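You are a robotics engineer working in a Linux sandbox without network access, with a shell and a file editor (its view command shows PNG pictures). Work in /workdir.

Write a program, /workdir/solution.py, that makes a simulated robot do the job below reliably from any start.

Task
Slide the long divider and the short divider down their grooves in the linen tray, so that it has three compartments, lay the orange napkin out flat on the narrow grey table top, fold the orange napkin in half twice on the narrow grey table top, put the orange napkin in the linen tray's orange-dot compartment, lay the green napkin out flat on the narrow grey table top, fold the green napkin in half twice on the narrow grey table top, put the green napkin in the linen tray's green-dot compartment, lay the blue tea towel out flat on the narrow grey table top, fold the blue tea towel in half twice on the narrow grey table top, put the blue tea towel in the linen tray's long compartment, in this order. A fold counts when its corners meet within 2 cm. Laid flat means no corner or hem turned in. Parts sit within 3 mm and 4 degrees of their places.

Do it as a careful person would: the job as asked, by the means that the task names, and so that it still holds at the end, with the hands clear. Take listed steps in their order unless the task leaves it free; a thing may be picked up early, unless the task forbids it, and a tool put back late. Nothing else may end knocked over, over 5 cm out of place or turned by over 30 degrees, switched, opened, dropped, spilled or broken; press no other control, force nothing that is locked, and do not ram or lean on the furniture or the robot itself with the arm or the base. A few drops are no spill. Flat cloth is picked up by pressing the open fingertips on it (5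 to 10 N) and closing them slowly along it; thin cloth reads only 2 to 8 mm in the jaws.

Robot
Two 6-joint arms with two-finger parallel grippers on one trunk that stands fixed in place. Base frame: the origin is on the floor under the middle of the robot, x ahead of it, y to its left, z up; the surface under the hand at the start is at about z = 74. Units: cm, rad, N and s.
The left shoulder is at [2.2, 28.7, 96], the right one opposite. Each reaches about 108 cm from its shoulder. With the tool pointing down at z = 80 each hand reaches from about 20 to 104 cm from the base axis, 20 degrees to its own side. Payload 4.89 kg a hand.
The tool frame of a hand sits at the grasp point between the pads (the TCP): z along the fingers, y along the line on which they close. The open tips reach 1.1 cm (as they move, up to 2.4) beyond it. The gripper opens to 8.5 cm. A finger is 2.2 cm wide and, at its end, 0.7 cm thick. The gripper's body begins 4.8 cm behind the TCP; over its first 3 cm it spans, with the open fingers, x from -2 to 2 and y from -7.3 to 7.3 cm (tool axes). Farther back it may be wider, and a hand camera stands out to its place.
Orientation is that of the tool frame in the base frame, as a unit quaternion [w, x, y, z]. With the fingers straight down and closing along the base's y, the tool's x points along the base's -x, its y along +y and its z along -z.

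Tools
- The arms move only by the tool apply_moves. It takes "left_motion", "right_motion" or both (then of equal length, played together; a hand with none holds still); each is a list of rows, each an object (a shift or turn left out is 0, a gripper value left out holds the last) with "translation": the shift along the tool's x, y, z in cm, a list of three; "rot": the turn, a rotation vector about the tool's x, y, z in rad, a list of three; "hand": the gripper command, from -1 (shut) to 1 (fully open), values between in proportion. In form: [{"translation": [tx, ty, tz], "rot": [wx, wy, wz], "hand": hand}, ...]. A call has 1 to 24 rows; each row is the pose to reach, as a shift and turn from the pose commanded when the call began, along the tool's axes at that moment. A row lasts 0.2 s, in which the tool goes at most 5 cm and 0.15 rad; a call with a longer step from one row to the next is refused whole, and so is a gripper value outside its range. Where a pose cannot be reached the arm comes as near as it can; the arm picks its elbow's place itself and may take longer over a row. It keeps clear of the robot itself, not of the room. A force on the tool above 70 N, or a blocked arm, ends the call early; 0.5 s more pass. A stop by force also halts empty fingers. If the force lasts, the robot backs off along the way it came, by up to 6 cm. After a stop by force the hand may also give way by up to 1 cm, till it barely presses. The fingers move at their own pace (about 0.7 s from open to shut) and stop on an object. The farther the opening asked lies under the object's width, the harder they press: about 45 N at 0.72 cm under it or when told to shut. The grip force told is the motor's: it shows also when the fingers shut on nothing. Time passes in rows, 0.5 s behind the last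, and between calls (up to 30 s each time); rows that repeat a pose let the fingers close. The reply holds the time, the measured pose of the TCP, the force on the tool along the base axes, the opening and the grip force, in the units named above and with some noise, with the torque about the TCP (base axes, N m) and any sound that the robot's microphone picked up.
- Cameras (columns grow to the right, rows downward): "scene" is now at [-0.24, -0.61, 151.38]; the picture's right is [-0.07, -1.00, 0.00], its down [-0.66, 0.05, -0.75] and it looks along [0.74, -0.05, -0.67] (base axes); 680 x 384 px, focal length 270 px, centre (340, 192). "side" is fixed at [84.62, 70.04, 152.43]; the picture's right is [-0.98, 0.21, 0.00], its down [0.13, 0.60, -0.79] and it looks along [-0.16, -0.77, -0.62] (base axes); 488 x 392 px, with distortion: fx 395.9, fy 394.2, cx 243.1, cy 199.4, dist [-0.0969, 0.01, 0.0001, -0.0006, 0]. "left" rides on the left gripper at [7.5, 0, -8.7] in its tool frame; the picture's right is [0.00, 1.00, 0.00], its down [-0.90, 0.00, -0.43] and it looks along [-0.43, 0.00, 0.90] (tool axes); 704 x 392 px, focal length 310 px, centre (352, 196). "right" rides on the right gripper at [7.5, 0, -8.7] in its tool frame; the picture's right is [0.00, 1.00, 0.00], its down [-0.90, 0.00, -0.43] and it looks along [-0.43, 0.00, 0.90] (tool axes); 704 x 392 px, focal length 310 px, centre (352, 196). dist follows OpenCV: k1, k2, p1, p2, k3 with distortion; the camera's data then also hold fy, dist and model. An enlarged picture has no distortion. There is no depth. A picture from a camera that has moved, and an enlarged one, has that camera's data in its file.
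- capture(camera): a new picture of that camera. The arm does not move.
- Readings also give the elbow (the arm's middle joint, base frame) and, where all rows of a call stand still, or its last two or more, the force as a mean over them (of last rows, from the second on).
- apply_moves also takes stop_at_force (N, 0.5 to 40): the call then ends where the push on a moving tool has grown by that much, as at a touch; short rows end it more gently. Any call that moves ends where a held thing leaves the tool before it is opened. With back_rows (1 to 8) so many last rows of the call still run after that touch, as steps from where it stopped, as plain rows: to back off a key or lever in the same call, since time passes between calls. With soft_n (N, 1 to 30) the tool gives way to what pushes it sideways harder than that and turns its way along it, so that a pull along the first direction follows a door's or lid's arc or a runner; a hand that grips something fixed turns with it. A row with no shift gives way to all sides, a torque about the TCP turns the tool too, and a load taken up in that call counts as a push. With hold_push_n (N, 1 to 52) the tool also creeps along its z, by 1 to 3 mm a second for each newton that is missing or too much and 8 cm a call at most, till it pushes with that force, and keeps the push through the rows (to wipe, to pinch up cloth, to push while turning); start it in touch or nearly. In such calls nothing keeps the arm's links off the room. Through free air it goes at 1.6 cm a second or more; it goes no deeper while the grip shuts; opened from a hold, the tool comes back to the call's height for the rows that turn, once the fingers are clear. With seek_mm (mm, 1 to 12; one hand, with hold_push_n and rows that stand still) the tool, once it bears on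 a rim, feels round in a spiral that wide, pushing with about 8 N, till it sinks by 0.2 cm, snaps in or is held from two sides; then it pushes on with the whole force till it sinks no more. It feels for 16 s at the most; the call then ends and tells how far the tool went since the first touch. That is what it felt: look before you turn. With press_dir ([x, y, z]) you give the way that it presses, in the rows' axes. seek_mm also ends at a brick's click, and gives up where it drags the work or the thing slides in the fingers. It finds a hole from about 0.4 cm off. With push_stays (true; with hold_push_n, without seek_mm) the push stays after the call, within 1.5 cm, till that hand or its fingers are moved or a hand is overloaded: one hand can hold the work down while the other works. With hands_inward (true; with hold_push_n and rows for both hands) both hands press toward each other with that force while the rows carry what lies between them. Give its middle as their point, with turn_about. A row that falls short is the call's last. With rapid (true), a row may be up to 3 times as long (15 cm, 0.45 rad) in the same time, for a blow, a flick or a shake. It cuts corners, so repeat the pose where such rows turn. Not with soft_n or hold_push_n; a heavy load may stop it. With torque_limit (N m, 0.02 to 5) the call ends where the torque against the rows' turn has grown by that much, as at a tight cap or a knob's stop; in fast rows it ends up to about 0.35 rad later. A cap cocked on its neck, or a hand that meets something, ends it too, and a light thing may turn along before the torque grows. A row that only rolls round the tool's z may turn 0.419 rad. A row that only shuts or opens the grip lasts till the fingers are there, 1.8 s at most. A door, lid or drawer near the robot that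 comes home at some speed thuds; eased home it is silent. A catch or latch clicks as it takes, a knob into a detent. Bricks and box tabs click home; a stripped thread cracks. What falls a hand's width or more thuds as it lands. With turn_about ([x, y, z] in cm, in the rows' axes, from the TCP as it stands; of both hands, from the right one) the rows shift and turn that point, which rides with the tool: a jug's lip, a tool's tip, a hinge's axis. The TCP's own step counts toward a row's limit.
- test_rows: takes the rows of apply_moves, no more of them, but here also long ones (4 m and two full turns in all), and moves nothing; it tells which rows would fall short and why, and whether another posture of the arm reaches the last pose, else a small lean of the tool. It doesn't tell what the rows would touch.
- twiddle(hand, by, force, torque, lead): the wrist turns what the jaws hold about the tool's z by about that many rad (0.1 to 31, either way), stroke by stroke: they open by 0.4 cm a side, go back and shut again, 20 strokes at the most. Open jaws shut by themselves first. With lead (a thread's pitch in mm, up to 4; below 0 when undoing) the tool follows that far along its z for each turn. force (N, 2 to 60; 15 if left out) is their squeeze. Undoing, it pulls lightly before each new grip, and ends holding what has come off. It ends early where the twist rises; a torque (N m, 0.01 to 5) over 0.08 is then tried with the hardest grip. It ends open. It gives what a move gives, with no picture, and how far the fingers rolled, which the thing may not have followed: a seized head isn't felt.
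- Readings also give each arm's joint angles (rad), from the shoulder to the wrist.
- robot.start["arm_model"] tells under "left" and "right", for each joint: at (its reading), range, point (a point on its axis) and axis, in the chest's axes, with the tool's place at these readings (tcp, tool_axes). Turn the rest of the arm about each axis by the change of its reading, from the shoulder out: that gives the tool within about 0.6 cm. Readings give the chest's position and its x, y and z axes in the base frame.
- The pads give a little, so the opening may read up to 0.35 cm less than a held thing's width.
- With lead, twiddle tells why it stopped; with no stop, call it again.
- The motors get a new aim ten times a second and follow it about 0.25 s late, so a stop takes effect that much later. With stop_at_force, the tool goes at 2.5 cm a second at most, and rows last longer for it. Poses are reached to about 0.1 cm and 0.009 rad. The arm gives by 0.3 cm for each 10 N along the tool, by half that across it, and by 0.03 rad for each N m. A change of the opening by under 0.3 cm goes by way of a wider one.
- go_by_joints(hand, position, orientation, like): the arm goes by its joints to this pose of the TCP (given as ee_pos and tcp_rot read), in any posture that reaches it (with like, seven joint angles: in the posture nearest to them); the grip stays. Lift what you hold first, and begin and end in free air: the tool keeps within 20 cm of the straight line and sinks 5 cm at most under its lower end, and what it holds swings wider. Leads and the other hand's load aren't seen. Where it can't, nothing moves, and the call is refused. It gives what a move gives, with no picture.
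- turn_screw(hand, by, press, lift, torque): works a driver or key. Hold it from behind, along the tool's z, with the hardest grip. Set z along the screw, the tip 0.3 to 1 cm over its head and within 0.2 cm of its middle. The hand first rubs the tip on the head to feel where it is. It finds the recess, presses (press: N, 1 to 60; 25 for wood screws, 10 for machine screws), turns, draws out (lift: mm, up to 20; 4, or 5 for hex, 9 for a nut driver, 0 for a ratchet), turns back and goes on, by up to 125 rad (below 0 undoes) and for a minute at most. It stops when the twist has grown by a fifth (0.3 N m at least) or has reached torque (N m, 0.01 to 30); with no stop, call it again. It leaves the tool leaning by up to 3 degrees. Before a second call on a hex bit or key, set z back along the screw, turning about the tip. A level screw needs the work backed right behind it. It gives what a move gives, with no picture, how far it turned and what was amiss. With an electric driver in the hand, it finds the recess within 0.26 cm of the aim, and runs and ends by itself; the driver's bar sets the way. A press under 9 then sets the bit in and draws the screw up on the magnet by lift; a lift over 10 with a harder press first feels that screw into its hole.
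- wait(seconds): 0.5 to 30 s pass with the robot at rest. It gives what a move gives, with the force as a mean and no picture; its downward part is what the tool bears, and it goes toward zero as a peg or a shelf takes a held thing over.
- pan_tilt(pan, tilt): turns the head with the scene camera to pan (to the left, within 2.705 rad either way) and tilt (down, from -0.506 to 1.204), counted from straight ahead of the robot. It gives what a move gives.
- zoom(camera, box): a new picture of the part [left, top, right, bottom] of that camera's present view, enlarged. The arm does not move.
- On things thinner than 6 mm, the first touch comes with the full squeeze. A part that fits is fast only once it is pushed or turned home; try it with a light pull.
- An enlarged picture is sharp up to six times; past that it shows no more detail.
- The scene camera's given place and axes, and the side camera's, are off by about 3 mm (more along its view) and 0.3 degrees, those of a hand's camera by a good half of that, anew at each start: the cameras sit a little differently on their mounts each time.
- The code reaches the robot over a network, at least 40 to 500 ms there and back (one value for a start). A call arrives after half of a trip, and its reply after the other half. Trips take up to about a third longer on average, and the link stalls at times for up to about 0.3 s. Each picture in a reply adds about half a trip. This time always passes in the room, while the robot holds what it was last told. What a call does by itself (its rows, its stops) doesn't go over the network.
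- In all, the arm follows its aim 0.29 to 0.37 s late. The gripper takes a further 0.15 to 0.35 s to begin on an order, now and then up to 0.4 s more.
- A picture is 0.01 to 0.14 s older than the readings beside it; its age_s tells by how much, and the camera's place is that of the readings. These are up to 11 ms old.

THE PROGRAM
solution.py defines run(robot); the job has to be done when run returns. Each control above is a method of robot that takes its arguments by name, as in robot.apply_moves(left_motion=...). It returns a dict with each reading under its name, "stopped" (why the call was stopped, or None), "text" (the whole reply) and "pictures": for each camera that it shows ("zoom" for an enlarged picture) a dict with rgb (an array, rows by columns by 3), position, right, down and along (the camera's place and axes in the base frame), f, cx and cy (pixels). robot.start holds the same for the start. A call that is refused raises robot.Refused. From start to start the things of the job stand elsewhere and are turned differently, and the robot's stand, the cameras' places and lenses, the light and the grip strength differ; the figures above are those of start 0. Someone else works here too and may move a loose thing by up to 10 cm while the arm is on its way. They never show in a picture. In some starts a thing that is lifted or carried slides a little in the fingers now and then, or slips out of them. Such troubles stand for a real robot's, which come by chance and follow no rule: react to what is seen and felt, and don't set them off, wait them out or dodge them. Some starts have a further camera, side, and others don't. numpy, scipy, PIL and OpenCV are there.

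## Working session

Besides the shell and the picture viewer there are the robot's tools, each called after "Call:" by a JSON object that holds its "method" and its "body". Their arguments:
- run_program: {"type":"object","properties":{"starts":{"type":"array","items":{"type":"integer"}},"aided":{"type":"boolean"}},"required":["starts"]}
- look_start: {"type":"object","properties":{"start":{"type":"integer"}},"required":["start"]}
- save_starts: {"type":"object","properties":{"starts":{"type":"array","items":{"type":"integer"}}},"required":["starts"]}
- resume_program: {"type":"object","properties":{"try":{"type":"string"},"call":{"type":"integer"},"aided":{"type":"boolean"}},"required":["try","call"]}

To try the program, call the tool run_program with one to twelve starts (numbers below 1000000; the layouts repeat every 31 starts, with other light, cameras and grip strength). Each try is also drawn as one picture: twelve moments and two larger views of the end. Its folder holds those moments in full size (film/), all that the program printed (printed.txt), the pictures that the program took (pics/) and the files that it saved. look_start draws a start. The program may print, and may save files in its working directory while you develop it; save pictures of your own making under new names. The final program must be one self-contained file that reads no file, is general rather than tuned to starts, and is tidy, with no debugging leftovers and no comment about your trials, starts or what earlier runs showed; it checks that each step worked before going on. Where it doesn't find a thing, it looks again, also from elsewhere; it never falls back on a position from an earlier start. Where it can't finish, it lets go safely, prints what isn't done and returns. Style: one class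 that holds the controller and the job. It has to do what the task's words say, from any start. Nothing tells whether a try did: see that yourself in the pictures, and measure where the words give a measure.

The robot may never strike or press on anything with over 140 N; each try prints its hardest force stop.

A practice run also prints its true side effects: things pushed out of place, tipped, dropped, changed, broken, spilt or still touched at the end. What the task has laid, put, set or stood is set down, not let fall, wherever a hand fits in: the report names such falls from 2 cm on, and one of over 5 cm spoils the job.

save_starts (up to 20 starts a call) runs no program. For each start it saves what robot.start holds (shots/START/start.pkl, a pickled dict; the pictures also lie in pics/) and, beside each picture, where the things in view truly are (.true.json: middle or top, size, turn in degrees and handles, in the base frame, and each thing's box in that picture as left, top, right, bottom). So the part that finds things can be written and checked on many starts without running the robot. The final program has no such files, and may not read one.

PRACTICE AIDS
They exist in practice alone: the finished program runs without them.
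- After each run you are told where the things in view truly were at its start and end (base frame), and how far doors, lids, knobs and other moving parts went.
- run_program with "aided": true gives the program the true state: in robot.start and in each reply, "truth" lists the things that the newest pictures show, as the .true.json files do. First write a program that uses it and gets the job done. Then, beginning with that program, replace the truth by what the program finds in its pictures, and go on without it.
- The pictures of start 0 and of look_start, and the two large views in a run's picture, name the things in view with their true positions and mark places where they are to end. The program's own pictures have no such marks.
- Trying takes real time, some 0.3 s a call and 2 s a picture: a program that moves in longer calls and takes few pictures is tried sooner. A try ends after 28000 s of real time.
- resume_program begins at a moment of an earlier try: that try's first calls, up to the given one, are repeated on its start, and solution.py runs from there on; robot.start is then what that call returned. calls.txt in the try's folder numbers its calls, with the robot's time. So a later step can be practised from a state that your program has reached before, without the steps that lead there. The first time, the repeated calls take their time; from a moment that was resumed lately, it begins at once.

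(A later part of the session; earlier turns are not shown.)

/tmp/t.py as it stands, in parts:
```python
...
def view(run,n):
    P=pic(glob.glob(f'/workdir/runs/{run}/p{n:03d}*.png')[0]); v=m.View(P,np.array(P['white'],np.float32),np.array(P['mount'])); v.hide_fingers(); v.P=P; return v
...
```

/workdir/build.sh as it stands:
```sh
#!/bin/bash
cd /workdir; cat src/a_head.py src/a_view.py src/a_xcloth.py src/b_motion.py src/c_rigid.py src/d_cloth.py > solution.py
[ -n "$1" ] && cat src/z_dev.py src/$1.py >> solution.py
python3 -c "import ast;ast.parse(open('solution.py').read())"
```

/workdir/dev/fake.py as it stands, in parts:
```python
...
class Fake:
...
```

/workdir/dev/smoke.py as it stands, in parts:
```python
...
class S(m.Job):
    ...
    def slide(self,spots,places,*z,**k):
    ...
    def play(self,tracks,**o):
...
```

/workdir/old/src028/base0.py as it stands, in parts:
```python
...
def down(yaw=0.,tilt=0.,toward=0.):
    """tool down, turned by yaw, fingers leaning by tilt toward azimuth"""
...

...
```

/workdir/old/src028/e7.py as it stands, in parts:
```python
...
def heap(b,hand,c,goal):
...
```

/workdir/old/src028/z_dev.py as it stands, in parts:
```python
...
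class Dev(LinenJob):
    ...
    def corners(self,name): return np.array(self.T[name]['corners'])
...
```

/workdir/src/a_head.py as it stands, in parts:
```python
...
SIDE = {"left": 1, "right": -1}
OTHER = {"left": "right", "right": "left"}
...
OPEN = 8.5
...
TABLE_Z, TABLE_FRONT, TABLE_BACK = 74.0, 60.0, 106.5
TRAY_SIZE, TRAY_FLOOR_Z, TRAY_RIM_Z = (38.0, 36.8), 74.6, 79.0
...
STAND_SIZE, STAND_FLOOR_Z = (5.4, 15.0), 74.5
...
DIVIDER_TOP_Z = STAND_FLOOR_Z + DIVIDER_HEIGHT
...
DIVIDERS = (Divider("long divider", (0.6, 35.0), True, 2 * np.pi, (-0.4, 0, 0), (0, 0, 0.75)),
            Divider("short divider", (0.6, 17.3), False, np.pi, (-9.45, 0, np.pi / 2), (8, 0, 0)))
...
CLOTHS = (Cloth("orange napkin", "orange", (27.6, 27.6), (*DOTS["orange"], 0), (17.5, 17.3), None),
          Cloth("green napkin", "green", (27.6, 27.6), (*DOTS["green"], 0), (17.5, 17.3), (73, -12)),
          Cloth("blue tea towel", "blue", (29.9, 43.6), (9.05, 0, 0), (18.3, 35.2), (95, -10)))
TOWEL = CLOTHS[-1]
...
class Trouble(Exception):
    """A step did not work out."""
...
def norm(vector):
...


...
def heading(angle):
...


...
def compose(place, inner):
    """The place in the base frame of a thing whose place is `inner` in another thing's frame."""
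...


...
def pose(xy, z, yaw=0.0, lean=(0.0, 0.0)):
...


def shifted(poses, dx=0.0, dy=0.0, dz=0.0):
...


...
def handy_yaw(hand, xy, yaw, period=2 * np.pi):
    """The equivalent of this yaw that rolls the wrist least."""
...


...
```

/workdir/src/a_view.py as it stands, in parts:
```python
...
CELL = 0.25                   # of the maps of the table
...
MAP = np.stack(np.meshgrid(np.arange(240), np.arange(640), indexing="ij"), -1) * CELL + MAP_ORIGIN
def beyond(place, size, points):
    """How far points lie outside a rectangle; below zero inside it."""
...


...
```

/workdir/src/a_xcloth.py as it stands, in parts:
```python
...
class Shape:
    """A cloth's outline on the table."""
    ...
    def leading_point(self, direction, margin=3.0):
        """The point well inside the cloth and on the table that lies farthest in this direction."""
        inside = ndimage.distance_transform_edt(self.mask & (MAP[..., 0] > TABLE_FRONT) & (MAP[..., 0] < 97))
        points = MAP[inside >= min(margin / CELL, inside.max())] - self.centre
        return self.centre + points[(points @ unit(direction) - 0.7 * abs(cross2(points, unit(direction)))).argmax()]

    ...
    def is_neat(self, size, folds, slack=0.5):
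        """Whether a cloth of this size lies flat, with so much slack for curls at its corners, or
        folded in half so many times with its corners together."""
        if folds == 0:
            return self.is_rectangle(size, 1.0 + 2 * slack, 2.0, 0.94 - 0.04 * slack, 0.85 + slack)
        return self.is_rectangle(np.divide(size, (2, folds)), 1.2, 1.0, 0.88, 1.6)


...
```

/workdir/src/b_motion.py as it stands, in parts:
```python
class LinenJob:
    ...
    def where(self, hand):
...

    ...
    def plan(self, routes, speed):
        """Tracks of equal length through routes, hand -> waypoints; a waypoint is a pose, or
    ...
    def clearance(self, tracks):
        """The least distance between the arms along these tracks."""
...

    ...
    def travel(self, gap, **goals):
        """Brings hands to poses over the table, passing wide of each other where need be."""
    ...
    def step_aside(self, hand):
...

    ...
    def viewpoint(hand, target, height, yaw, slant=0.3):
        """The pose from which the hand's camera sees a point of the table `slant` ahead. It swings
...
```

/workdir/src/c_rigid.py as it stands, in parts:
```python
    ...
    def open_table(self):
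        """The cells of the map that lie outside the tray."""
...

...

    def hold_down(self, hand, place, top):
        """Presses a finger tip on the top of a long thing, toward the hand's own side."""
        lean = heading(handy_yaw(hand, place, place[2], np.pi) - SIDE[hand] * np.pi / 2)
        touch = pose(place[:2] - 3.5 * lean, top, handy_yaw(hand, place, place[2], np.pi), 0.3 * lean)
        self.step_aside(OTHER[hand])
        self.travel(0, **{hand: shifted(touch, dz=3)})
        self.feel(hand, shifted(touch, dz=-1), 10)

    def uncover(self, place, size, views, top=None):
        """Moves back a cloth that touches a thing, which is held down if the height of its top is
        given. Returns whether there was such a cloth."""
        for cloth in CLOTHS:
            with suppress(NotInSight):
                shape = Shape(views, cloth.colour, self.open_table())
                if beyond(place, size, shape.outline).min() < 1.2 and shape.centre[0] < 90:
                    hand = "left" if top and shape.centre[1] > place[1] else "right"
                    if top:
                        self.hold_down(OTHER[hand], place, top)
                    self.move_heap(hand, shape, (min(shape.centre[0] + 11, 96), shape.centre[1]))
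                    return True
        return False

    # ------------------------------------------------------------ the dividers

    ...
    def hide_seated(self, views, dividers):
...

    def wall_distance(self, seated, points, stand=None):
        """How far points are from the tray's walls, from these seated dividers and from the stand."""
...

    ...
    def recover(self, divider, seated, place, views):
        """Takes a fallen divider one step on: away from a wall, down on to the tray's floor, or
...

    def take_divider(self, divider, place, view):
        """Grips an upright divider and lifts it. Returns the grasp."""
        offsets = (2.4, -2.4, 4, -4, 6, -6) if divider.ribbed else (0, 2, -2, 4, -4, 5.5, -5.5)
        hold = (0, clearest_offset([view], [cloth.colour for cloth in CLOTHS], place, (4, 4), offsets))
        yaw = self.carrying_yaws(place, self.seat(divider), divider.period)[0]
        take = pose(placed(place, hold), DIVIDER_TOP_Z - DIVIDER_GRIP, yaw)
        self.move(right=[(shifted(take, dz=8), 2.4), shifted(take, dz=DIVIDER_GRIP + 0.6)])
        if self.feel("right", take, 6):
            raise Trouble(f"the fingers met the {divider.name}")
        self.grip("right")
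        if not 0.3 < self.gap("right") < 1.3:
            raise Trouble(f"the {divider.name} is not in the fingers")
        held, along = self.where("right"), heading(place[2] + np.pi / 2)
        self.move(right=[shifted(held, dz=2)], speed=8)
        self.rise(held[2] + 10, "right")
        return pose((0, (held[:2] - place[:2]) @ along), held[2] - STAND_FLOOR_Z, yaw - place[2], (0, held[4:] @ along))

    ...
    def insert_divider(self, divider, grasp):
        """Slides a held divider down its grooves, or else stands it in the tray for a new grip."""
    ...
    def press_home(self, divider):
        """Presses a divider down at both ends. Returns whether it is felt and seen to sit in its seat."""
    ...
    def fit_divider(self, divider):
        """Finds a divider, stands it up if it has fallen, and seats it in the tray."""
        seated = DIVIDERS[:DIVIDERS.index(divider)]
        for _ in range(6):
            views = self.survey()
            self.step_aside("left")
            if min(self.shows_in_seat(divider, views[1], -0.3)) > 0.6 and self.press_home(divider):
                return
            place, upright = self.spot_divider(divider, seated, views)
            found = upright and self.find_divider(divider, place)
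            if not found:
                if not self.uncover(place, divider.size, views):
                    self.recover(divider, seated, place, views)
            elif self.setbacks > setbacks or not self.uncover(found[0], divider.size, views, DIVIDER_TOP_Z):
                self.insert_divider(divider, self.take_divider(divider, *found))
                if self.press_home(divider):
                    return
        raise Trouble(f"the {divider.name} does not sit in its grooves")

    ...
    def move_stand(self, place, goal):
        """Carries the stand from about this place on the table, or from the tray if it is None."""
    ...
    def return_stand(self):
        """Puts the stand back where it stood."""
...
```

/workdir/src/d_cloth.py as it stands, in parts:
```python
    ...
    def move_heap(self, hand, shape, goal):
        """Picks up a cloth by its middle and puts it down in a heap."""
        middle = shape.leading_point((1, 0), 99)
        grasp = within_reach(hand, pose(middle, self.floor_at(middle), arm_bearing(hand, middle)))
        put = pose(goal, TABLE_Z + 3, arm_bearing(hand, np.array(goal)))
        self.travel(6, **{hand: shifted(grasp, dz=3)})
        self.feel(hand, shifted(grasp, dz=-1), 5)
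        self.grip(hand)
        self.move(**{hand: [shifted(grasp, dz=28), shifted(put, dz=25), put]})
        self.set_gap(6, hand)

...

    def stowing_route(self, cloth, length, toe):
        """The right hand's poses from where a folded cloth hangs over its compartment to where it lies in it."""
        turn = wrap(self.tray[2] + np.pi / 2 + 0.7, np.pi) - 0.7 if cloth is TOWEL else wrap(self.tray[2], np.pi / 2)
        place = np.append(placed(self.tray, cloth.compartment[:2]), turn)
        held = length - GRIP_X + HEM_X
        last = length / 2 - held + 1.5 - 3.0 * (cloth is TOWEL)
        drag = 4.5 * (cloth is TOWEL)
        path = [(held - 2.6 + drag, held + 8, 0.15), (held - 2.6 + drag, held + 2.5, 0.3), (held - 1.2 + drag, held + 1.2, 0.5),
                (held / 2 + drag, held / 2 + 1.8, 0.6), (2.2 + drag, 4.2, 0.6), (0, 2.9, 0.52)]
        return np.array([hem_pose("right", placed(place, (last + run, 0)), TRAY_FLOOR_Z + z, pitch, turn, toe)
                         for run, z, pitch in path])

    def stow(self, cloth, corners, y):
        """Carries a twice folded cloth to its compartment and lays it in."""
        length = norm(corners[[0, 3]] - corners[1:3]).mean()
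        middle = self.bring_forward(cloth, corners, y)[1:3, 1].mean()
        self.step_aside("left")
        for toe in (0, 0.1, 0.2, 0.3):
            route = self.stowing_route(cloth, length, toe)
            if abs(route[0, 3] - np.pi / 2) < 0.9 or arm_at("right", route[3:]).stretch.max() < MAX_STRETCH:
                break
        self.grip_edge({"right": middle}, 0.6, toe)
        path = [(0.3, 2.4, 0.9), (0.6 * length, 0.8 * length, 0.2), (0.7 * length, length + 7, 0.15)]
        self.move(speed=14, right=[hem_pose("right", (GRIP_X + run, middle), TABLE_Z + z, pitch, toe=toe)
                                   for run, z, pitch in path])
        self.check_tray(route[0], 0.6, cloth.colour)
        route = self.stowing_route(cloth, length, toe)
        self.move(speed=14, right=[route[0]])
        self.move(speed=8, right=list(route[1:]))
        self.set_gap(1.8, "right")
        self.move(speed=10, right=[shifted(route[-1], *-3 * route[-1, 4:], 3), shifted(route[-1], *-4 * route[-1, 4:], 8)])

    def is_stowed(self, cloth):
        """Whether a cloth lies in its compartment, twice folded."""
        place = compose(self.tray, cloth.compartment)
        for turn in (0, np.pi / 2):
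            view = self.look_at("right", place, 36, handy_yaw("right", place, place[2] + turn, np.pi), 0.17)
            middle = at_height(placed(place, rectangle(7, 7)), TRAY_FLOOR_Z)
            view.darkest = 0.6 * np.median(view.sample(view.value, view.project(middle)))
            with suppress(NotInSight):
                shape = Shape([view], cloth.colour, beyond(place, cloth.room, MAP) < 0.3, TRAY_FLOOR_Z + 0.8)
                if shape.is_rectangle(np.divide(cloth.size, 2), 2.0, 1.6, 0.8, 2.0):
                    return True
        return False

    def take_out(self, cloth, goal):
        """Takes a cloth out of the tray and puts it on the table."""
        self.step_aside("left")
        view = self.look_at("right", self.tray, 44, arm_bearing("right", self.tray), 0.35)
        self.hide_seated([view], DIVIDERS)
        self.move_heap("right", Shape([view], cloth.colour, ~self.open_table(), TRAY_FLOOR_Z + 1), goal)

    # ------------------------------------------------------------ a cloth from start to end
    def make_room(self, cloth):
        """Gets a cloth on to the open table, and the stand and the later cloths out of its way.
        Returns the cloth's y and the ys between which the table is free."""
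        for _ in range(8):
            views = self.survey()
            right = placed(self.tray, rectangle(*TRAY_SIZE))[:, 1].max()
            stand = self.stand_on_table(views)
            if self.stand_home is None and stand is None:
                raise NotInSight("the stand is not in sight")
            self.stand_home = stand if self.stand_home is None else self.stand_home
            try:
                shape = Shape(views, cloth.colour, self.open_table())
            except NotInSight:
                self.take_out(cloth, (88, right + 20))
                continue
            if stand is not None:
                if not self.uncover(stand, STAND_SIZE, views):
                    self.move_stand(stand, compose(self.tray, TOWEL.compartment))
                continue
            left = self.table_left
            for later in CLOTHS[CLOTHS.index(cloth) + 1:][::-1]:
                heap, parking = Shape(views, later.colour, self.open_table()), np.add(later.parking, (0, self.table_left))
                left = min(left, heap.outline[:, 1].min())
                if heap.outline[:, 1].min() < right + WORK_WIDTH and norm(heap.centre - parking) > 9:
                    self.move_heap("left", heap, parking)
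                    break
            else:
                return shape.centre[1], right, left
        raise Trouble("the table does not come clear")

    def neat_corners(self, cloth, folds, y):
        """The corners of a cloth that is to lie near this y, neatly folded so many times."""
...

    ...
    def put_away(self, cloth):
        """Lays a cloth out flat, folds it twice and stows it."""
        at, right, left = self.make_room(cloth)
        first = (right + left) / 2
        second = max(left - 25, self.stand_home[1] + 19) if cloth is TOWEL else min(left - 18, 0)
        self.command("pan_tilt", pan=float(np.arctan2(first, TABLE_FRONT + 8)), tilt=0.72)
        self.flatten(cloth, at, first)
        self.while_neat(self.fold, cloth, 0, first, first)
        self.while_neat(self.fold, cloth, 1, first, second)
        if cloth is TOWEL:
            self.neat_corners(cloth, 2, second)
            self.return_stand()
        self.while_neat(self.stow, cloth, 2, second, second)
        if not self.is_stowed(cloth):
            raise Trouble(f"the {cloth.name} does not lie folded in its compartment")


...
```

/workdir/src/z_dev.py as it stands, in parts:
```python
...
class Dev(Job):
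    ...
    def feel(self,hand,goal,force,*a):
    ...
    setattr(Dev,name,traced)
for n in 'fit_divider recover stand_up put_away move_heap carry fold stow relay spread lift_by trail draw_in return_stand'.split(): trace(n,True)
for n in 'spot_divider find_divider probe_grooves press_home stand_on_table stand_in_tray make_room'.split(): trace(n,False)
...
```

```bash
cd /workdir; python3 - <<'E'
import sys,re; sys.path.insert(0,'dev'); from ed import sub
s=open('src/c_rigid.py').read()
a=s.index('    def hold_down'); b=s.index('    # ------------------------------------------------------------ the dividers')
s=s[:a]+'''    def touching_cloth(self, place, size, views):
        """The shape of a cloth that touches a thing and has room to be moved back, or None."""
        for cloth in CLOTHS:
            with suppress(NotInSight):
                shape = Shape(views, cloth.colour, self.open_table())
                if beyond(place, size, shape.outline).min() < 1.2 and shape.centre[0] < 90:
                    return shape
        return None

    def move_back(self, hand, heap):
        self.move_heap(hand, heap, (min(heap.centre[0] + 11, 96), heap.centre[1]))

'''+s[b:]
open('src/c_rigid.py','w').write(s)
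sub('c_rigid','''            if not found:
                if not self.uncover(place, divider.size, views):
                    self.recover(divider, seated, place, views)
            elif self.setbacks > setbacks or not self.uncover(found[0], divider.size, views, DIVIDER_TOP_Z):
                self.insert_divider(divider, self.take_divider(divider, *found))
                if self.press_home(divider):
                    return
''','''            heap = self.touching_cloth(place, divider.size, views)
            if found and heap and abs(heap.centre[1] - place[1]) > 7:
                self.unhook(found[0], heap)
            elif found:
                self.insert_divider(divider, self.take_divider(divider, *found))
                if self.press_home(divider):
                    return
            elif heap:
                self.move_back("right", heap)
            else:
                self.recover(divider, seated, place, views)
''')
sub('c_rigid','''    def take_divider(self''','''    def unhook(self, place, heap):
        """Lifts a cloth off the end of an upright divider, which the other hand holds down."""
        hand = "right" if heap.centre[1] > place[1] else "left"
        yaw = handy_yaw(hand, place, place[2], np.pi)
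        inward = -SIDE[hand] * heading(yaw + np.pi / 2)
        touch = pose(place[:2] - 4 * inward, DIVIDER_TOP_Z, yaw, 0.35 * inward)
        self.step_aside(OTHER[hand])
        self.travel(0, **{hand: shifted(touch, dz=3)})
        self.feel(hand, shifted(touch, dz=-1), 10)
        self.move_back(OTHER[hand], heap)

    def take_divider(self''')
sub('d_cloth','''                if not self.uncover(stand, STAND_SIZE, views):
                    self.move_stand(stand, compose(self.tray, TOWEL.compartment))
                continue
''','''                heap = self.touching_cloth(stand, STAND_SIZE, views)
                if heap:
                    self.move_back("right", heap)
                else:
                    self.move_stand(stand, compose(self.tray, TOWEL.compartment))
                continue
''')
sub('d_cloth','''            try:
                shape = Shape(views, cloth.colour, self.open_table())
            except NotInSight:
                self.take_out(cloth, (88, right + 20))
                continue
''','''            try:
                at = Shape(views, cloth.colour, self.open_table()).centre[1]
            except NotInSight:
                at = right
            if at < right + 2:
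                self.take_out(cloth, (88, right + 20))
                continue
''')
sub('d_cloth','return shape.centre[1], right, left','return at, right, left')
sub('d_cloth','''        """Takes a cloth out of the tray and puts it on the table."""''','''        """Takes a cloth out of the tray, or off its rim, and puts it on the table."""''')
sub('d_cloth','''        self.move_heap("right", Shape([view], cloth.colour, ~self.open_table(), TRAY_FLOOR_Z + 1), goal)
''','''        shape = Shape([view], cloth.colour, beyond(self.tray, TRAY_SIZE, MAP) < 12, TRAY_FLOOR_Z + 1)
        shape.mask &= self.wall_distance(DIVIDERS, MAP) > 2.4
        self.move_heap("right", shape, goal)
''')
sub('d_cloth','''        self.travel(6, **{hand: shifted(grasp, dz=3)})
''','''        self.travel(6, **{hand: shifted(grasp, dz=6)})
''')
sub('a_xcloth','''        points = MAP[inside >= min(margin / CELL, inside.max())] - self.centre
''','''        if inside.max() * CELL < 0.7:
            raise Trouble("the cloth offers no hold")
        points = MAP[inside >= min(margin / CELL, inside.max())] - self.centre
''')
sub('a_xcloth','np.divide(size, (2, folds)), 1.2, 1.0, 0.88, 1.6)','np.divide(size, (2, folds)), 1.8, 1.0, 0.87, 1.6)')
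sub('d_cloth','''    def stowing_route(self''','''    def turn_round(self, corners):
        """Turns a twice folded cloth on the table, so that the edge with its corners faces the robot."""
        middle, radius = corners.mean(0), norm(corners[0] - corners[2]) / 2
        self.step_aside("left")
        self.slide({"right": (0, 0)}, [(*middle, 0), (max(middle[0], TABLE_FRONT + radius + 2), middle[1], np.pi)], gap=8)
        self.play(self.plan({"right": [(shifted(self.where("right"), dz=5), OPEN)]}, 8))

    def stowing_route(self''')
sub('d_cloth','''        """Carries a twice folded cloth to its compartment and lays it in."""''','''        """Carries a twice folded cloth by its near edge to its compartment and lays it in."""''')
sub('d_cloth','''        if cloth is TOWEL:
            self.neat_corners(cloth, 2, second)
            self.return_stand()
''','''        self.turn_round(self.neat_corners(cloth, 2, second))
        if cloth is TOWEL:
            self.return_stand()
''')
sub('d_cloth','np.divide(cloth.size, 2), 2.0, 1.6, 0.8, 2.0)','np.divide(cloth.size, 2), 1.6, 1.1, 0.87, 1.6)')
E
sed -i "s/fit_divider recover stand_up put_away/fit_divider unhook take_out turn_round recover stand_up put_away/" src/z_dev.py; sed -i 's/7000/4700/' src/full.py; cat src/full.py; sed -n 40,100p dev/smoke.py; cat dev/t.py; sed -n 1,261p src/a_view.py
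```

```text
def run(robot):
    b=Dev(robot); b.limit=4700
    try: b.run()
    except Exception: b.note(traceback.format_exc())
    b.note('END')
m.find_corner=lambda *a:None
m.hanging_length=lambda *a:None
for k in map(int,sys.argv[1:]):
  for cloth in m.CLOTHS:
    f=fake.Fake(k); b=S(f); b.minc=99; b.maxroll=b.maxs=0; b.folding=b.sloppy=False; T={t['name']:t for t in f.start['truth']}
    t=T['linen tray']; b.tray=np.array([*t['centre'][:2],np.radians(t['yaw'])])
    edge=m.placed(b.tray,m.rectangle(*m.TRAY_SIZE))[:,1].max()
    g=np.array(T['green napkin']['corners'])[:,1]
    left={'orange':g.min(),'green':g.max()-15,'blue':g.max()+4}[cloth.colour]
    y=(edge+left)/2
    b.line='%d %s y %.0f'%(k,cloth.colour,y)
    try:
        b.place=np.array([64+cloth.size[0]/2,y+1,0.1]); b.size=np.array(cloth.size)
        sh=b.view_cloth(cloth,y)
        sh.gaps=lambda c:np.full(len(c),1.5); b.wipe_flat(cloth,sh,sh.corners()); b.rep("wipe"); b.relay(cloth,sh,sh.corners(),y); b.rep("relay")
        b.place=np.array([63.5+cloth.size[0]/2,y,0.0]); b.folding=True
        b.while_neat(b.fold,cloth,0,y,y); b.rep('fold1')
        y2=min(left-18,0) if cloth.colour!='blue' else left-25
        b.sloppy=True
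        b.while_neat(b.fold,cloth,1,y,y2); b.rep('fold2')
        b.while_neat(b.stow,cloth,2,y2,y2); b.rep('stow')
    except Exception: traceback.print_exc()
    print(b.line)
import sys; sys.path.insert(0,'/workdir/dev')
import fake,importlib.util,os,numpy as np,glob,time,cv2
sp=importlib.util.spec_from_file_location('sol','/workdir/solution.py'); m=importlib.util.module_from_spec(sp); sp.loader.exec_module(m)
os.makedirs('/tmp/fake',exist_ok=True); os.chdir('/tmp/fake')
from lib import pic
from mont import mont
np.set_printoptions(precision=2,suppress=True,linewidth=160)
def view(run,n):
    P=pic(glob.glob(f'/workdir/runs/{run}/p{n:03d}*.png')[0]); v=m.View(P,np.array(P['white'],np.float32),np.array(P['mount'])); v.hide_fingers(); v.P=P; return v
def tplace(v,name):
    t=v.P['truth'][name]; return np.array([*t['centre'][:2],np.radians(t['yaw'])])
def job(v):
    b=m.LinenJob.__new__(m.LinenJob); b.tray=np.array(v.P['tray']) if v.P.get('tray') else tplace(v,'linen tray'); b.table_left=38; return b
def shape(run,p,col):
    V=[view(run,n) for n in (p-1,p)]; return m.Shape(V,col,job(V[1]).open_table())


# ---------------------------------------------------------------- pictures

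COLOURS = {                   # ranges of hue and saturation
    "wood": ((29, 66), (0.24, 0.8)),
    "brown": ((8, 29), (0.22, 0.64)),
    "orange": ((8, 30.5), (0.42, 1.0)),
    "green": ((85, 165), (0.22, 1.0)),
    "blue": ((207, 250), (0.28, 1.0)),
}


def white_balance(rgb):
    """Channel gains that turn the nearly grey parts of a picture grey."""
    pixels = rgb[::3, ::3].reshape(-1, 3).astype(np.float32)
    pixels = pixels[(pixels.min(1) > 50) & (pixels.max(1) < 235)]
    gains = np.ones(3, np.float32)
    for limit in (0.3, 0.12):
        greys = pixels * gains
        greys = greys[greys.min(1) > (1 - limit) * greys.max(1)]
        if len(greys) > 100:
            gains /= np.median(greys / greys.mean(1, keepdims=True), 0)
    return gains


class View:
    """A picture with its camera. `mount` corrects the camera's place (a shift and a turn)."""

    def __init__(self, picture, white, mount):
        self.rgb = picture["rgb"].astype(np.float32) * white / 255
        smooth = cv2.GaussianBlur(self.rgb, (0, 0), 0.7)
        self.hue, self.saturation, self.value = cv2.split(cv2.cvtColor(smooth, cv2.COLOR_RGB2HSV))
        red, green, blue = cv2.split(smooth)
        self.tints = {"wood": np.maximum([red - green, (red + green) / 2 - blue], 0),
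                      "brown": np.maximum([red - green - 0.6 * abs(green - blue)], 0)}
        self.focal = picture["f"]
        self.centre = np.array([picture["cx"], picture["cy"]]) - 0.5
        self.told_position = np.array(picture["position"], float)
        self.told_axes = np.array([picture[k] for k in ("right", "down", "along")], float).T
        self.clear = np.ones(self.hue.shape, bool)
        self.darkest = 0.08                             # darker pixels have no colour
        self.correct(mount)

    def correct(self, mount):
        self.position = self.told_position + self.told_axes @ mount[:3]
        self.axes = self.told_axes @ Rotation.from_rotvec(mount[3:]).as_matrix()

    def project(self, points):
        local = (np.asarray(points) - self.position) @ self.axes
        return self.centre + self.focal * local[..., :2] / np.maximum(local[..., 2:], 1e-3)

    def rays(self, pixels):
        return unit(at_height((np.asarray(pixels) - self.centre) / self.focal, 1.0) @ self.axes.T)

    def on_plane(self, pixels, z):
        rays = self.rays(pixels)
        return self.position[:2] + rays[..., :2] * (z - self.position[2]) / np.minimum(rays[..., 2:], -1e-3)

    def sample(self, image, pixels, outside=0.0):
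        coordinates = np.moveaxis(np.asarray(pixels)[..., ::-1], -1, 0)
        return ndimage.map_coordinates(np.asarray(image, np.float32), coordinates, order=1, cval=outside)

    def sees(self, points):
        return self.sample(self.clear, self.project(points)) > 0.5

    def mask(self, colour):
        """The pixels of this colour; for "edge", those where the brightness changes sharply."""
        if colour == "edge":
            return ndimage.gaussian_gradient_magnitude(np.log(self.value + 0.05), 1.0) > 0.03
        (hue_from, hue_to), (least, most) = COLOURS[colour]
        if colour == "orange":                          # turns yellowish where it is overexposed
            hue_to = hue_to + 14 * ((self.value > 0.95) & (self.saturation > 0.53))
        return ((self.hue >= hue_from) & (self.hue <= hue_to) & (self.value > self.darkest)
                & (self.saturation >= least) & (self.saturation <= most))

    def share(self, colour, points):
        """The share of these points that shows this colour."""
        return self.sample(self.mask(colour), self.project(points)).mean()

    def hide_fingers(self, shut=False):
        """Marks where a hand camera's own fingers cover the picture."""
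        rays = (np.stack(np.indices(self.hue.shape)[::-1], -1) - self.centre) / self.focal
        across, down = abs(rays[..., 0]), rays[..., 1]
        if shut:
            self.clear &= down < np.clip(across - 0.1, 0.05, 0.28)
        else:
            self.clear &= (across < 0.33) | (down < np.clip(0.13 + 0.75 * (across - 0.45), 0.13, 0.42))

    def hide_box(self, place, size, low, high):
        corners = np.concatenate([at_height(placed(place, rectangle(*size)), z) for z in (low, high)])
        hull = cv2.convexHull(self.project(corners).round().astype(np.int32))
        self.clear &= cv2.fillConvexPoly(np.zeros(self.clear.shape, np.uint8), hull, 1) == 0

    def hide_spheres(self, centres, radii):
        rays = self.rays(np.stack(np.indices(self.hue.shape)[::-1], -1))
        for offset, radius in zip(centres - self.position, radii):
            self.clear &= rays @ offset < np.sqrt(max(offset @ offset - radius ** 2, 0))


# ---------------------------------------------------------------- finding rigid things

CELL = 0.25                   # of the maps of the table
MAP_ORIGIN = np.array([52.0, -110.0])
MAP = np.stack(np.meshgrid(np.arange(240), np.arange(640), indexing="ij"), -1) * CELL + MAP_ORIGIN


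def beyond(place, size, points):
    """How far points lie outside a rectangle; below zero inside it."""
    local = placed([0, 0, -place[2]], np.asarray(points)[..., :2] - place[:2])
    return (abs(local) - np.array(size[:2]) / 2).max(-1)


def colour_map(views, colour, z, unseen=0.5):
    """For each cell of the map, how well the views agree that it has this colour at height z."""
    points = at_height(MAP, z)
    total, count = np.full(MAP.shape[:2], 0.001 * unseen), np.full(MAP.shape[:2], 0.001)
    for view in views:
        seen = view.sees(points)
        total += seen * view.sample(view.mask(colour), view.project(points))
        count += seen
    return (total / count).astype(np.float32)


def match_rectangle(image, size, margin, step):
    """The place where a rectangle stands out best from its surroundings in a map, and how well."""
    half = int((np.hypot(*size[:2]) / 2 + margin + 2) / CELL)
    points = np.stack(np.mgrid[-half:half + 1, -half:half + 1], -1) * CELL
    best = (-np.inf, None)
    for yaw in np.arange(0, np.pi, step):
        distance = beyond(np.array([0, 0, yaw]), size, points)
        inside = (distance < 0.05) & (distance > -3)
        outside = (distance > margin) & (distance < margin + 1.5)
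        kernel = (inside / inside.sum() - outside / outside.sum()).astype(np.float32)
        scores = cv2.filter2D(image, -1, kernel, borderType=cv2.BORDER_REPLICATE)
        cell = np.unravel_index(scores.argmax(), scores.shape)
        if scores[cell] > best[0]:
            best = (scores[cell], np.append(MAP[cell], yaw))
    return best[1], best[0]


def box_outline(view, place, size, low, high):
    """Points on the edges that bound a box in a view, and the edges' directions, in its frame."""
    corners = rectangle(*size)
    camera = placed([0, 0, -place[2]], view.position[:2] - place[:2])
    points, directions = [], []
    for start, end in zip(corners, np.roll(corners, -1, 0)):
        count = max(int(norm(end - start)), 5)
        along = start + np.linspace(0, 1, count + 4)[2:-2, None] * (end - start)
        points.append(at_height(along, high if cross2(end - start, camera - start) > 0 else low))
        directions.append(at_height(np.tile(unit(end - start), (count, 1)), 0.0))
    return np.concatenate(points), np.concatenate(directions)


def find_edges(view, colour, points, directions, reach):
    """The strongest changes of a colour within `reach` cm across an anticlockwise outline; where it
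    fades counts most. Returns which points have one, its pixels, and the outline's normals there."""
    pixels = view.project(points)
    normals = unit(view.project(points + 0.1 * directions) - pixels)[:, ::-1] * [-1, 1]
    scale = view.focal / norm(points - view.position)
    offsets = np.linspace(-1, 1, 61) * (reach * scale[:, None] + 2)
    lines = pixels[:, None] + offsets[..., None] * normals[:, None]
    profiles = np.stack([view.sample(channel, lines, np.nan) for channel in view.tints[colour]], -1)
    changes = np.nan_to_num(np.gradient(profiles, axis=1)) / np.diff(offsets)[:, :1, None]
    slopes = norm(changes) * np.where(changes[..., 0] + changes[..., -1] / 2 < 0, 1, 0.3)
    peak = slopes.max(1, keepdims=True)
    near = abs(offsets - np.take_along_axis(offsets, slopes.argmax(1)[:, None], 1)) < 2
    weights = np.maximum(slopes - 0.5 * peak, 0) * near + 1e-12
    found = (peak[:, 0] > 0.012) & (view.sample(view.clear, lines).min(1) > 0.5)
    shift = (weights * offsets).sum(1) / weights.sum(1)
    return found, (pixels + shift[:, None] * normals)[found], normals[found]


def fit_box(views, colour, place, size, low, high, reaches, slack=0.02, mount=None):
    """Refines a box's place on its edges in the views, and with it the camera's mount if one is
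    given. Its size may be off by about `slack`. Returns place, size and the share of seen edges that fit."""
    def misses(values):
        result = []
        for view, points, pixels, normals in edges:
            if mount is not None:
                view.correct(values[5:])
            model = placed(values, points * [*values[3:5], 1])
            result.append(((view.project(model) - pixels) * normals).sum(1))
        return np.concatenate(result + [(values - expected) / spread[:len(values)]])

    spread = np.array([100, 100, 100, slack, slack, 0.2, 0.2, 0.3, 0.004, 0.004, 0.004])
    values = np.array([*place, *size, *([] if mount is None else mount)], float)
    expected = np.where(np.arange(len(values)) < 5, values, 0)
    for reach in reaches:
        edges, total = [], 0
        for view in views:
            points, directions = box_outline(view, values, values[3:5], low, high)
            found, pixels, normals = find_edges(view, colour, placed(values, points),
                                                placed([0, 0, values[2]], directions), reach)
            edges.append((view, points[found] / [*values[3:5], 1], pixels, normals))
            total += view.sees(placed(values, points)).sum()
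        values = least_squares(misses, values, loss="cauchy", f_scale=0.3 + 3 * reach, x_scale="jac").x
    fitting = (abs(misses(values)[:-len(values)]) < 1.2).sum() / max(total, 20)
    if mount is not None:
        mount[:] = values[5:]
    return values[:3], values[3:5], fitting


def centre_between_ends(view, place, length, z):
    """Measures both ends of a thin strip along its y. Returns its place and its length."""
    ends = []
    for side in (1, -1):
        points = at_height(placed(place, np.linspace([-0.15, length / 2], [0.15, length / 2], 5) * side), z)
        directions = at_height(np.tile(-side * heading(place[2]), (5, 1)), 0.0)
        found, pixels, _ = find_edges(view, "brown", points, directions, 1.3)
        if not found.any():
            return place, 0.0
        ends.append(np.median((view.on_plane(pixels, z) - place[:2]) @ heading(place[2] + np.pi / 2)))
    return compose(place, (0, np.mean(ends), 0)), ends[0] - ends[1]


def measure_upright(view, divider, place):
    """The exact place of an upright divider (any ribs toward its -x) seen from above, or None."""
    z = DIVIDER_TOP_Z - DIVIDER_CHAMFER
    place, size, fitting = fit_box([view], "brown", place, divider.size, z, z, (1.5, 1.5, 0.5, 0.25), 0.5)
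    leaning = (size[0] - divider.size[0]) / 2
    place, length = max((centre_between_ends(view, compose(place, (x, 0, 0)), size[1], z)
                         for x in (-leaning, leaning)), key=lambda result: result[1])
    if fitting < 0.5 or size[0] < 0.3 or abs(length / divider.size[1] - 1) > 0.03:
        return None
    lines = [at_height(placed(place, np.linspace([x, -1.3], [x, 1.3], 21)), DIVIDER_TOP_Z) for x in (-0.65, 0.65)]
    contrasts = [np.ptp(view.sample(view.value, view.project(line))) for line in lines]
    return place + [0, 0, np.pi * np.argmax(contrasts)]


def fit_plate(views, guess, length):
    """The pose of a divider that lies anyhow near a guess: its middle, and as columns the directions
    of its thickness, length and height. Also returns the share of it that shows as brown."""
    def points(values):
        axes = Rotation.from_euler("ZXY", values[3:].T).as_matrix()
        return values[:3].T[..., None, :] + grid @ np.swapaxes(axes, -1, -2), axes

    def misfit(values):
        plate, axes = points(values)
        return -sum(view.sample(weight, view.project(plate)).mean(-1)
                    * (0.15 + abs((unit(values[:3].T - view.position) * axes[..., 0]).sum(-1)))
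                    for view, weight in zip(views, weights))

    grid = np.array(list(product([0], np.linspace(-0.5, 0.5, 24) * length, np.linspace(-0.5, 0.5, 7) * DIVIDER_HEIGHT)))
    weights = [(view.clear * (view.mask("brown") - 0.35)).astype(np.float32) for view in views]
    expected = np.array([*guess[:2], TABLE_Z + 4, guess[2], 0, 0])
    spread = np.array([10, 10, 4, 0.8, 0.6, 1.9])
    values = differential_evolution(misfit, list(zip(expected - spread, expected + spread)), popsize=40, maxiter=150,
                                    tol=0.003, seed=0, polish=False, vectorized=True, updating="deferred").x
    plate, axes = points(values)
    return values[:3], axes, np.mean([view.share("brown", plate) for view in views])


def clearest_offset(views, colours, place, size, offsets):
    """Of these offsets along a place's y, the first where a rectangle shows least of these colours
    to both sides of its middle."""
    footprint = np.stack(np.meshgrid(*[np.linspace(-side / 2, side / 2, 12) for side in size]), -1)
    footprint = footprint[abs(footprint[..., 0]) > 0.6]
    return min(offsets, key=lambda offset: round(20 * sum(
        view.share(colour, at_height(placed(place, footprint + [0, offset]), TABLE_Z + 2))
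        for view in views for colour in colours)))
```

```bash
cd /workdir; ./build.sh full; sed -i "s/b.while_neat(b.stow,cloth,2,y2,y2); b.rep('stow')/b.folding=False; b.turn_round(b.neat_corners(cloth,2,y2)); b.rep('turn'); b.while_neat(b.stow,cloth,2,y2,y2); b.rep('stow')/" dev/smoke.py; python3 dev/smoke.py 0 24 12 | cut -c1-200; cat > /tmp/t1.py <<'E'
import sys; sys.path.insert(0,'/workdir/dev'); from t import *
import re
done=set()
for f in sorted(glob.glob('/workdir/runs/03[012]_start*/log.txt'))[::-1]:
    run=f.split('/')[-2]; lay=int(run.split('start')[1])%31
    if lay in done: continue
    done.add(lay); L=open(f).read().split('\n'); out=''
    seen=set()
    for i,l in enumerate(L):
        if '> fit_divider' in l and l.split()[-1] not in seen:
            name=l.split()[-1]; seen.add(name)
            sp=[x for x in L[i:i+5] if 'spot_divider' in x]
            if not sp: continue
            p=int(sp[0].split()[3][1:]); place=np.array(eval(re.search(r'\[.*?\]',sp[0]).group()))
            V=[view(run,n) for n in (p-1,p)]; b=job(V[1]); d=m.DIVIDERS[name=='short']
            ds=[]
            for c in m.CLOTHS:
                s=m.Shape(V,c.colour,b.open_table()); ds.append(m.beyond(place,d.size,s.outline).min())
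            h=b.touching_cloth(place,d.size,V)
            out+=' %s %s %s'%(name,np.round(ds,1),None if h is None else (h.centre-place[:2]).round())
    print(run,lay,out)
E
python3 /tmp/t1.py
```

```text
0 orange y -13 | wipe c2.4 r0.4 s79 | relay c9.3 r1.6 s80 | fold1 c9.1 r1.6 s80 | fold2 c3.2 r1.6 s79 | turn c6.1 r1.7 s79 | stow c11.1 r1.8 s79
0 green y -9 | wipe c2.3 r0.4 s79 | relay c7.1 r1.5 s79 | fold1 c9.1 r1.5 s79 | fold2 c3.3 r1.5 s78 | turn c6.1 r1.6 s78 | stow c11.1 r1.9 s74
      close 0.9 [('bring_forward', 1411), ('view_cloth', 15), ('travel', 898), ('move', 880)] {'left': array([ 66.6,  26.3, 109.9,   0. ,   0. ,   0. ]), 'right': array([ 66.6,   0.3, 109.9,   0. ,   
      close 0.9 [('slide', 21), ('slide', 1369), ('travel', 898), ('move', 880)] {'right': array([67.3, 12.6, 74.8,  0.4,  0. ,  0. ]), 'left': array([96.2, 13.9, 74.8, -0.4,  0.2, -0. ])}
      close 0.9 [('bring_forward', 1411), ('view_cloth', 15), ('travel', 898), ('move', 880)] {'left': array([ 66.6,  26.3, 109.9,   0. ,   0. ,   0. ]), 'right': array([ 66.6,   0.3, 109.9,   0. ,   
0 blue y 0 | wipe c2.5 r0.4 s79 | relay c7.1 r1.5 s79 | fold1 c11.1 r1.5 s79 | fold2 c0.9 r1.5 s79 | turn c8.1 r1.6 s80 | stow c11.1 r2.2 s80
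24 orange y -26 | wipe c3.1 r1.1 s80 | relay c7.9 r1.8 s80 | fold1 c9.1 r2.0 s80 | fold2 c3.3 r1.8 s79 | turn c6.1 r1.8 s78 | stow c11.1 r2.0 s79
24 green y -22 | wipe c4.9 r1.1 s80 | relay c9.4 r1.7 s80 | fold1 c9.3 r1.8 s80 | fold2 c3.3 r1.7 s79 | turn c6.1 r1.7 s79 | stow c11.1 r2.2 s72
24 blue y -13 | wipe c2.5 r1.1 s79 | relay c7.6 r1.7 s79 | fold1 c11.1 r1.7 s79 | fold2 c1.4 r1.7 s80 | turn c7.4 r1.6 s80 | stow c11.1 r2.4 s79
12 orange y -24 | wipe c2.2 r0.6 s80 | relay c7.3 r1.8 s80 | fold1 c9.1 r1.9 s80 | fold2 c3.2 r1.7 s79 | turn c6.1 r1.8 s78 | stow c11.1 r2.2 s79
12 green y -20 | wipe c4.7 r0.6 s80 | relay c9.3 r1.7 s80 | fold1 c9.1 r1.8 s80 | fold2 c3.2 r1.7 s79 | turn c6.1 r1.7 s79 | stow c11.1 r2.4 s72
12 blue y -11 | wipe c3.0 r0.6 s79 | relay c11.1 r1.7 s79 | fold1 c11.1 r1.7 s79 | fold2 c1.4 r1.6 s80 | turn c7.4 r1.6 s80 | stow c11.1 r2.5 s80
032_start57 26  long [5.3 3.7 5.5] None short [ 3.6 12.9  4.3] None
032_start56 25  long [10.6 12.1  9.8] None short [ 7.4 20.7  9.6] None
032_start55 24  long [13.3 17.3 12.2] None short [ 9.9 25.6 13. ] None
032_start54 23  long [9.6 5.7 9.3] None short [ 6.3 13.8  6.7] None
032_start53 22  long [12.2 10.6 10.5] None short [ 9.  19.8  9.8] None
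032_start52 21  long [ 9.  10.   6.9] None short [ 5.7 19.7  8.4] None
032_start51 20  long [11.8 13.1  8.4] None short [ 8.4 20.9  9.5] None
032_start48 17  long [13.   9.7 13.9] None short [10.  17.4 10.7] None
032_start47 16  long [7.9 8.7 9.1] None short [ 4.5 17.9  8.1] None
032_start43 12  long [14.6  6.1  7.9] None short [11.1 14.1  6.1] None
032_start42 11  long [16.8  7.  10.4] None short [13.7 15.9  8.6] None
032_start38 7  long [3.3 4.8 6.3] None short [ 0.  13.7  5.2] [10. -9.]
031_start50 19  long [13.1  2.9  5. ] None short [ 9.6 12.2  5.1] None
031_start49 18  long [12.  16.1 13.8] None short [ 8.5 25.5 13.6] None
031_start46 15  long [11.3  8.6  8.8] None short [ 8.1 18.1  7.8] None
031_start45 14  long [ 6.9 13.6  7.8] None short [ 3.3 22.5 11.3] None
031_start44 13  long [14.3  2.9  4.4] None short [11.  11.6  4. ] None
031_start40 9  long [11.7 26.6 15.9] None short [ 5.6 19.4  9.8] None
031_start35 4  long [13.6  5.1  6. ] None short [10.4 14.   5.9] None
030_start41 10  long [13.6  3.9 10. ] None short [10.2 12.4  7.1] None
030_start39 8  long [ 8.6  4.1 12.4] None short [5.6 9.4 8.8] None
030_start37 6  long [4.4 1.6 8.2] None short [0.3 9.4 4.9] [ 11. -11.]
030_start36 5  long [ 3.5 12.8  9.1] None short [ 0.  21.6  9.3] [12. -9.]
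030_start34 3  long [3.4 2.6 5.5] None short [-0.3 11.   3.5] [10. -9.]
030_start33 2  long [ 9.7  7.3 11.7] None short [ 6.5 15.4  8.7] None
030_start32 1  long [5.7 3.3 9.1] None short [ 2.  11.9  5.9] None
030_start31 0  long [ 9.8  7.9 10.2] None short [ 6.9 17.1  8.1] None
```

```bash
cd /workdir; cat > /tmp/t2.py <<'E'
import sys; sys.path.insert(0,'/workdir/dev'); from t import *
import re,traceback
class S(m.Job):
    minc=99
    def play(self,tracks,**o):
        c=self.clearance(tracks); self.minc=min(self.minc,c)
        print('   %.1f'%c,{h:np.round(p[-1],1).tolist() for h,(p,g) in tracks.items()})
        return super().play(tracks,**o)
for run,lay in (('030_start34',3),('030_start36',5),('030_start37',6),('032_start38',7)):
    L=open(f'/workdir/runs/{run}/log.txt').read().split('\n')
    i=[k for k,l in enumerate(L) if 'fit_divider short' in l][0]; sp=L[i+1]
    p=int(sp.split()[3][1:]); place=np.array(eval(re.search(r'\[.*?\]',sp).group()))
    V=[view(run,n) for n in (p-1,p)]
    b=S(fake.Fake(lay)); b.tray=job(V[1]).tray
    h=b.touching_cloth(place,m.DIVIDERS[1].size,V)
    print(run,place,h.centre,h.leading_point((1,0),99))
    b.step_aside('left'); b.travel(8.5,right=b.viewpoint('right',place,29,0,0))
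    try:
        b.unhook(place,h)
        b.travel(m.OPEN, left=b.viewpoint("left", (82, 5), 50, 0, 0.38), right=b.viewpoint("right", (82, -55), 52, 0, 0.38))
    except Exception: traceback.print_exc()
v=view('032_start38',26); b=job(v); b.tray=np.array(view('032_start38',28).P['tray']); 
for p in (22,26):
    v=view('032_start38',p); b.tray=np.array(view('032_start38',p+2).P['tray']); b.hide_seated([v],m.DIVIDERS)
    s=m.Shape([v],'orange',m.beyond(b.tray,m.TRAY_SIZE,m.MAP)<12,75.6); s.mask&=b.wall_distance(m.DIVIDERS,m.MAP)>2.4
    pt=s.leading_point((1,0),99); print(pt,b.wall_distance(m.DIVIDERS,pt),b.tray)
E
python3 /tmp/t2.py 2>&1 | cut -c1-170
```

```text
030_start34 [73.75 -8.25  3.08] [ 83.81 -17.25] [ 87. -17.]
   37.8 {'left': [50.0, 44.0, 105.0, 0.0, 0.0, 0.0]}
   46.3 {'right': [81.2, -8.2, 91.9, 0.0, 0.0, 0.0]}
   46.3 {'right': [50.0, -44.0, 105.0, 0.0, 0.0, 0.0]}
   42.6 {'left': [74.0, -4.3, 82.3, -0.1, -0.0, -0.3]}
   40.0 {'left': [74.0, -4.3, 78.3, -0.1, -0.0, -0.3]}
   8.8 {'right': [87.0, -17.0, 80.0, 0.1, 0.0, 0.0]}
   8.6 {'right': [87.0, -17.0, 73.0, 0.1, 0.0, 0.0]}
   9.7 {'right': [87.0, -17.0, 73.0, 0.1, 0.0, 0.0]}
   9.1 {'right': [94.8, -17.3, 77.0, 0.1, 0.1, 0.0]}
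   13.0 {'right': [94.8, -17.3, 77.0, 0.1, 0.1, 0.0]}
   12.7 {'left': [69.5, 5.0, 112.9, 0.0, 0.0, 0.0], 'right': [68.7, -55.0, 114.9, 0.0, 0.0, 0.0]}
030_start36 [ 71.   -23.5    3.12] [ 82.7  -32.26] [ 85.   -33.25]
   36.8 {'left': [50.0, 44.0, 105.0, 0.0, 0.0, 0.0]}
   57.7 {'right': [78.5, -23.5, 91.9, 0.0, 0.0, 0.0]}
   57.7 {'right': [50.0, -44.0, 105.0, 0.0, 0.0, 0.0]}
   28.9 {'left': [71.1, -19.5, 82.3, -0.0, -0.0, -0.3]}
   26.9 {'left': [71.1, -19.5, 78.3, -0.0, -0.0, -0.3]}
   8.8 {'right': [85.0, -33.2, 80.0, -0.1, 0.0, 0.0]}
   8.4 {'right': [85.0, -33.2, 73.0, -0.1, 0.0, 0.0]}
   9.0 {'right': [85.0, -33.3, 73.0, -0.1, 0.0, 0.0]}
   9.0 {'right': [93.7, -32.3, 77.0, -0.0, 0.0, 0.0]}
   12.4 {'right': [93.7, -32.3, 77.0, -0.0, 0.0, 0.0]}
   12.4 {'left': [69.5, 5.0, 112.9, 0.0, 0.0, 0.0], 'right': [68.7, -55.0, 114.9, 0.0, 0.0, 0.0]}
030_start37 [ 73.5  -11.5    0.12] [ 84.39 -22.23] [ 86.25 -22.5 ]
   38.0 {'left': [50.0, 44.0, 105.0, 0.0, 0.0, 0.0]}
   48.8 {'right': [81.0, -11.5, 91.9, 0.0, 0.0, 0.0]}
   48.8 {'right': [50.0, -44.0, 105.0, 0.0, 0.0, 0.0]}
   38.5 {'left': [73.0, -7.5, 82.3, 0.1, 0.0, -0.3]}
   36.5 {'left': [73.0, -7.5, 78.3, 0.1, 0.0, -0.3]}
   10.4 {'right': [86.2, -22.5, 80.0, 0.1, 0.0, 0.0]}
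   10.0 {'right': [86.2, -22.5, 73.0, 0.1, 0.0, 0.0]}
   11.1 {'right': [86.2, -22.5, 73.0, 0.1, 0.0, 0.0]}
   10.7 {'right': [95.4, -22.2, 77.0, 0.1, 0.1, 0.0]}
   14.4 {'right': [95.4, -22.2, 77.0, 0.1, 0.1, 0.0]}
   14.4 {'left': [69.5, 5.0, 112.9, 0.0, 0.0, 0.0], 'right': [68.7, -55.0, 114.9, 0.0, 0.0, 0.0]}
032_start38 [ 72.5  -11.     3.08] [ 82.37 -20.09] [ 85.5 -21.5]
   55.4 {'left': [50.0, 44.0, 105.0, 0.0, 0.0, 0.0]}
   48.1 {'right': [80.0, -11.0, 91.9, 0.0, 0.0, 0.0]}
   48.1 {'right': [50.0, -44.0, 105.0, 0.0, 0.0, 0.0]}
   40.0 {'left': [72.7, -7.0, 82.3, -0.1, -0.0, -0.3]}
   37.2 {'left': [72.7, -7.0, 78.3, -0.1, -0.0, -0.3]}
   10.0 {'right': [85.5, -21.5, 80.0, 0.1, 0.0, 0.0]}
   9.7 {'right': [85.5, -21.5, 73.0, 0.1, 0.0, 0.0]}
   10.8 {'right': [85.5, -21.5, 73.0, 0.1, 0.0, 0.0]}
   10.3 {'right': [93.4, -20.1, 77.0, 0.1, 0.0, 0.0]}
   13.2 {'right': [93.4, -20.1, 77.0, 0.1, 0.0, 0.0]}
   12.8 {'left': [69.5, 5.0, 112.9, 0.0, 0.0, 0.0], 'right': [68.7, -55.0, 114.9, 0.0, 0.0, 0.0]}
[ 67.75 -54.5 ] 4.237682149575196 [ 81.93 -59.84   4.78]
[ 64.25 -55.25] 6.329046890448597 [ 88.57 -60.15   4.71]
```

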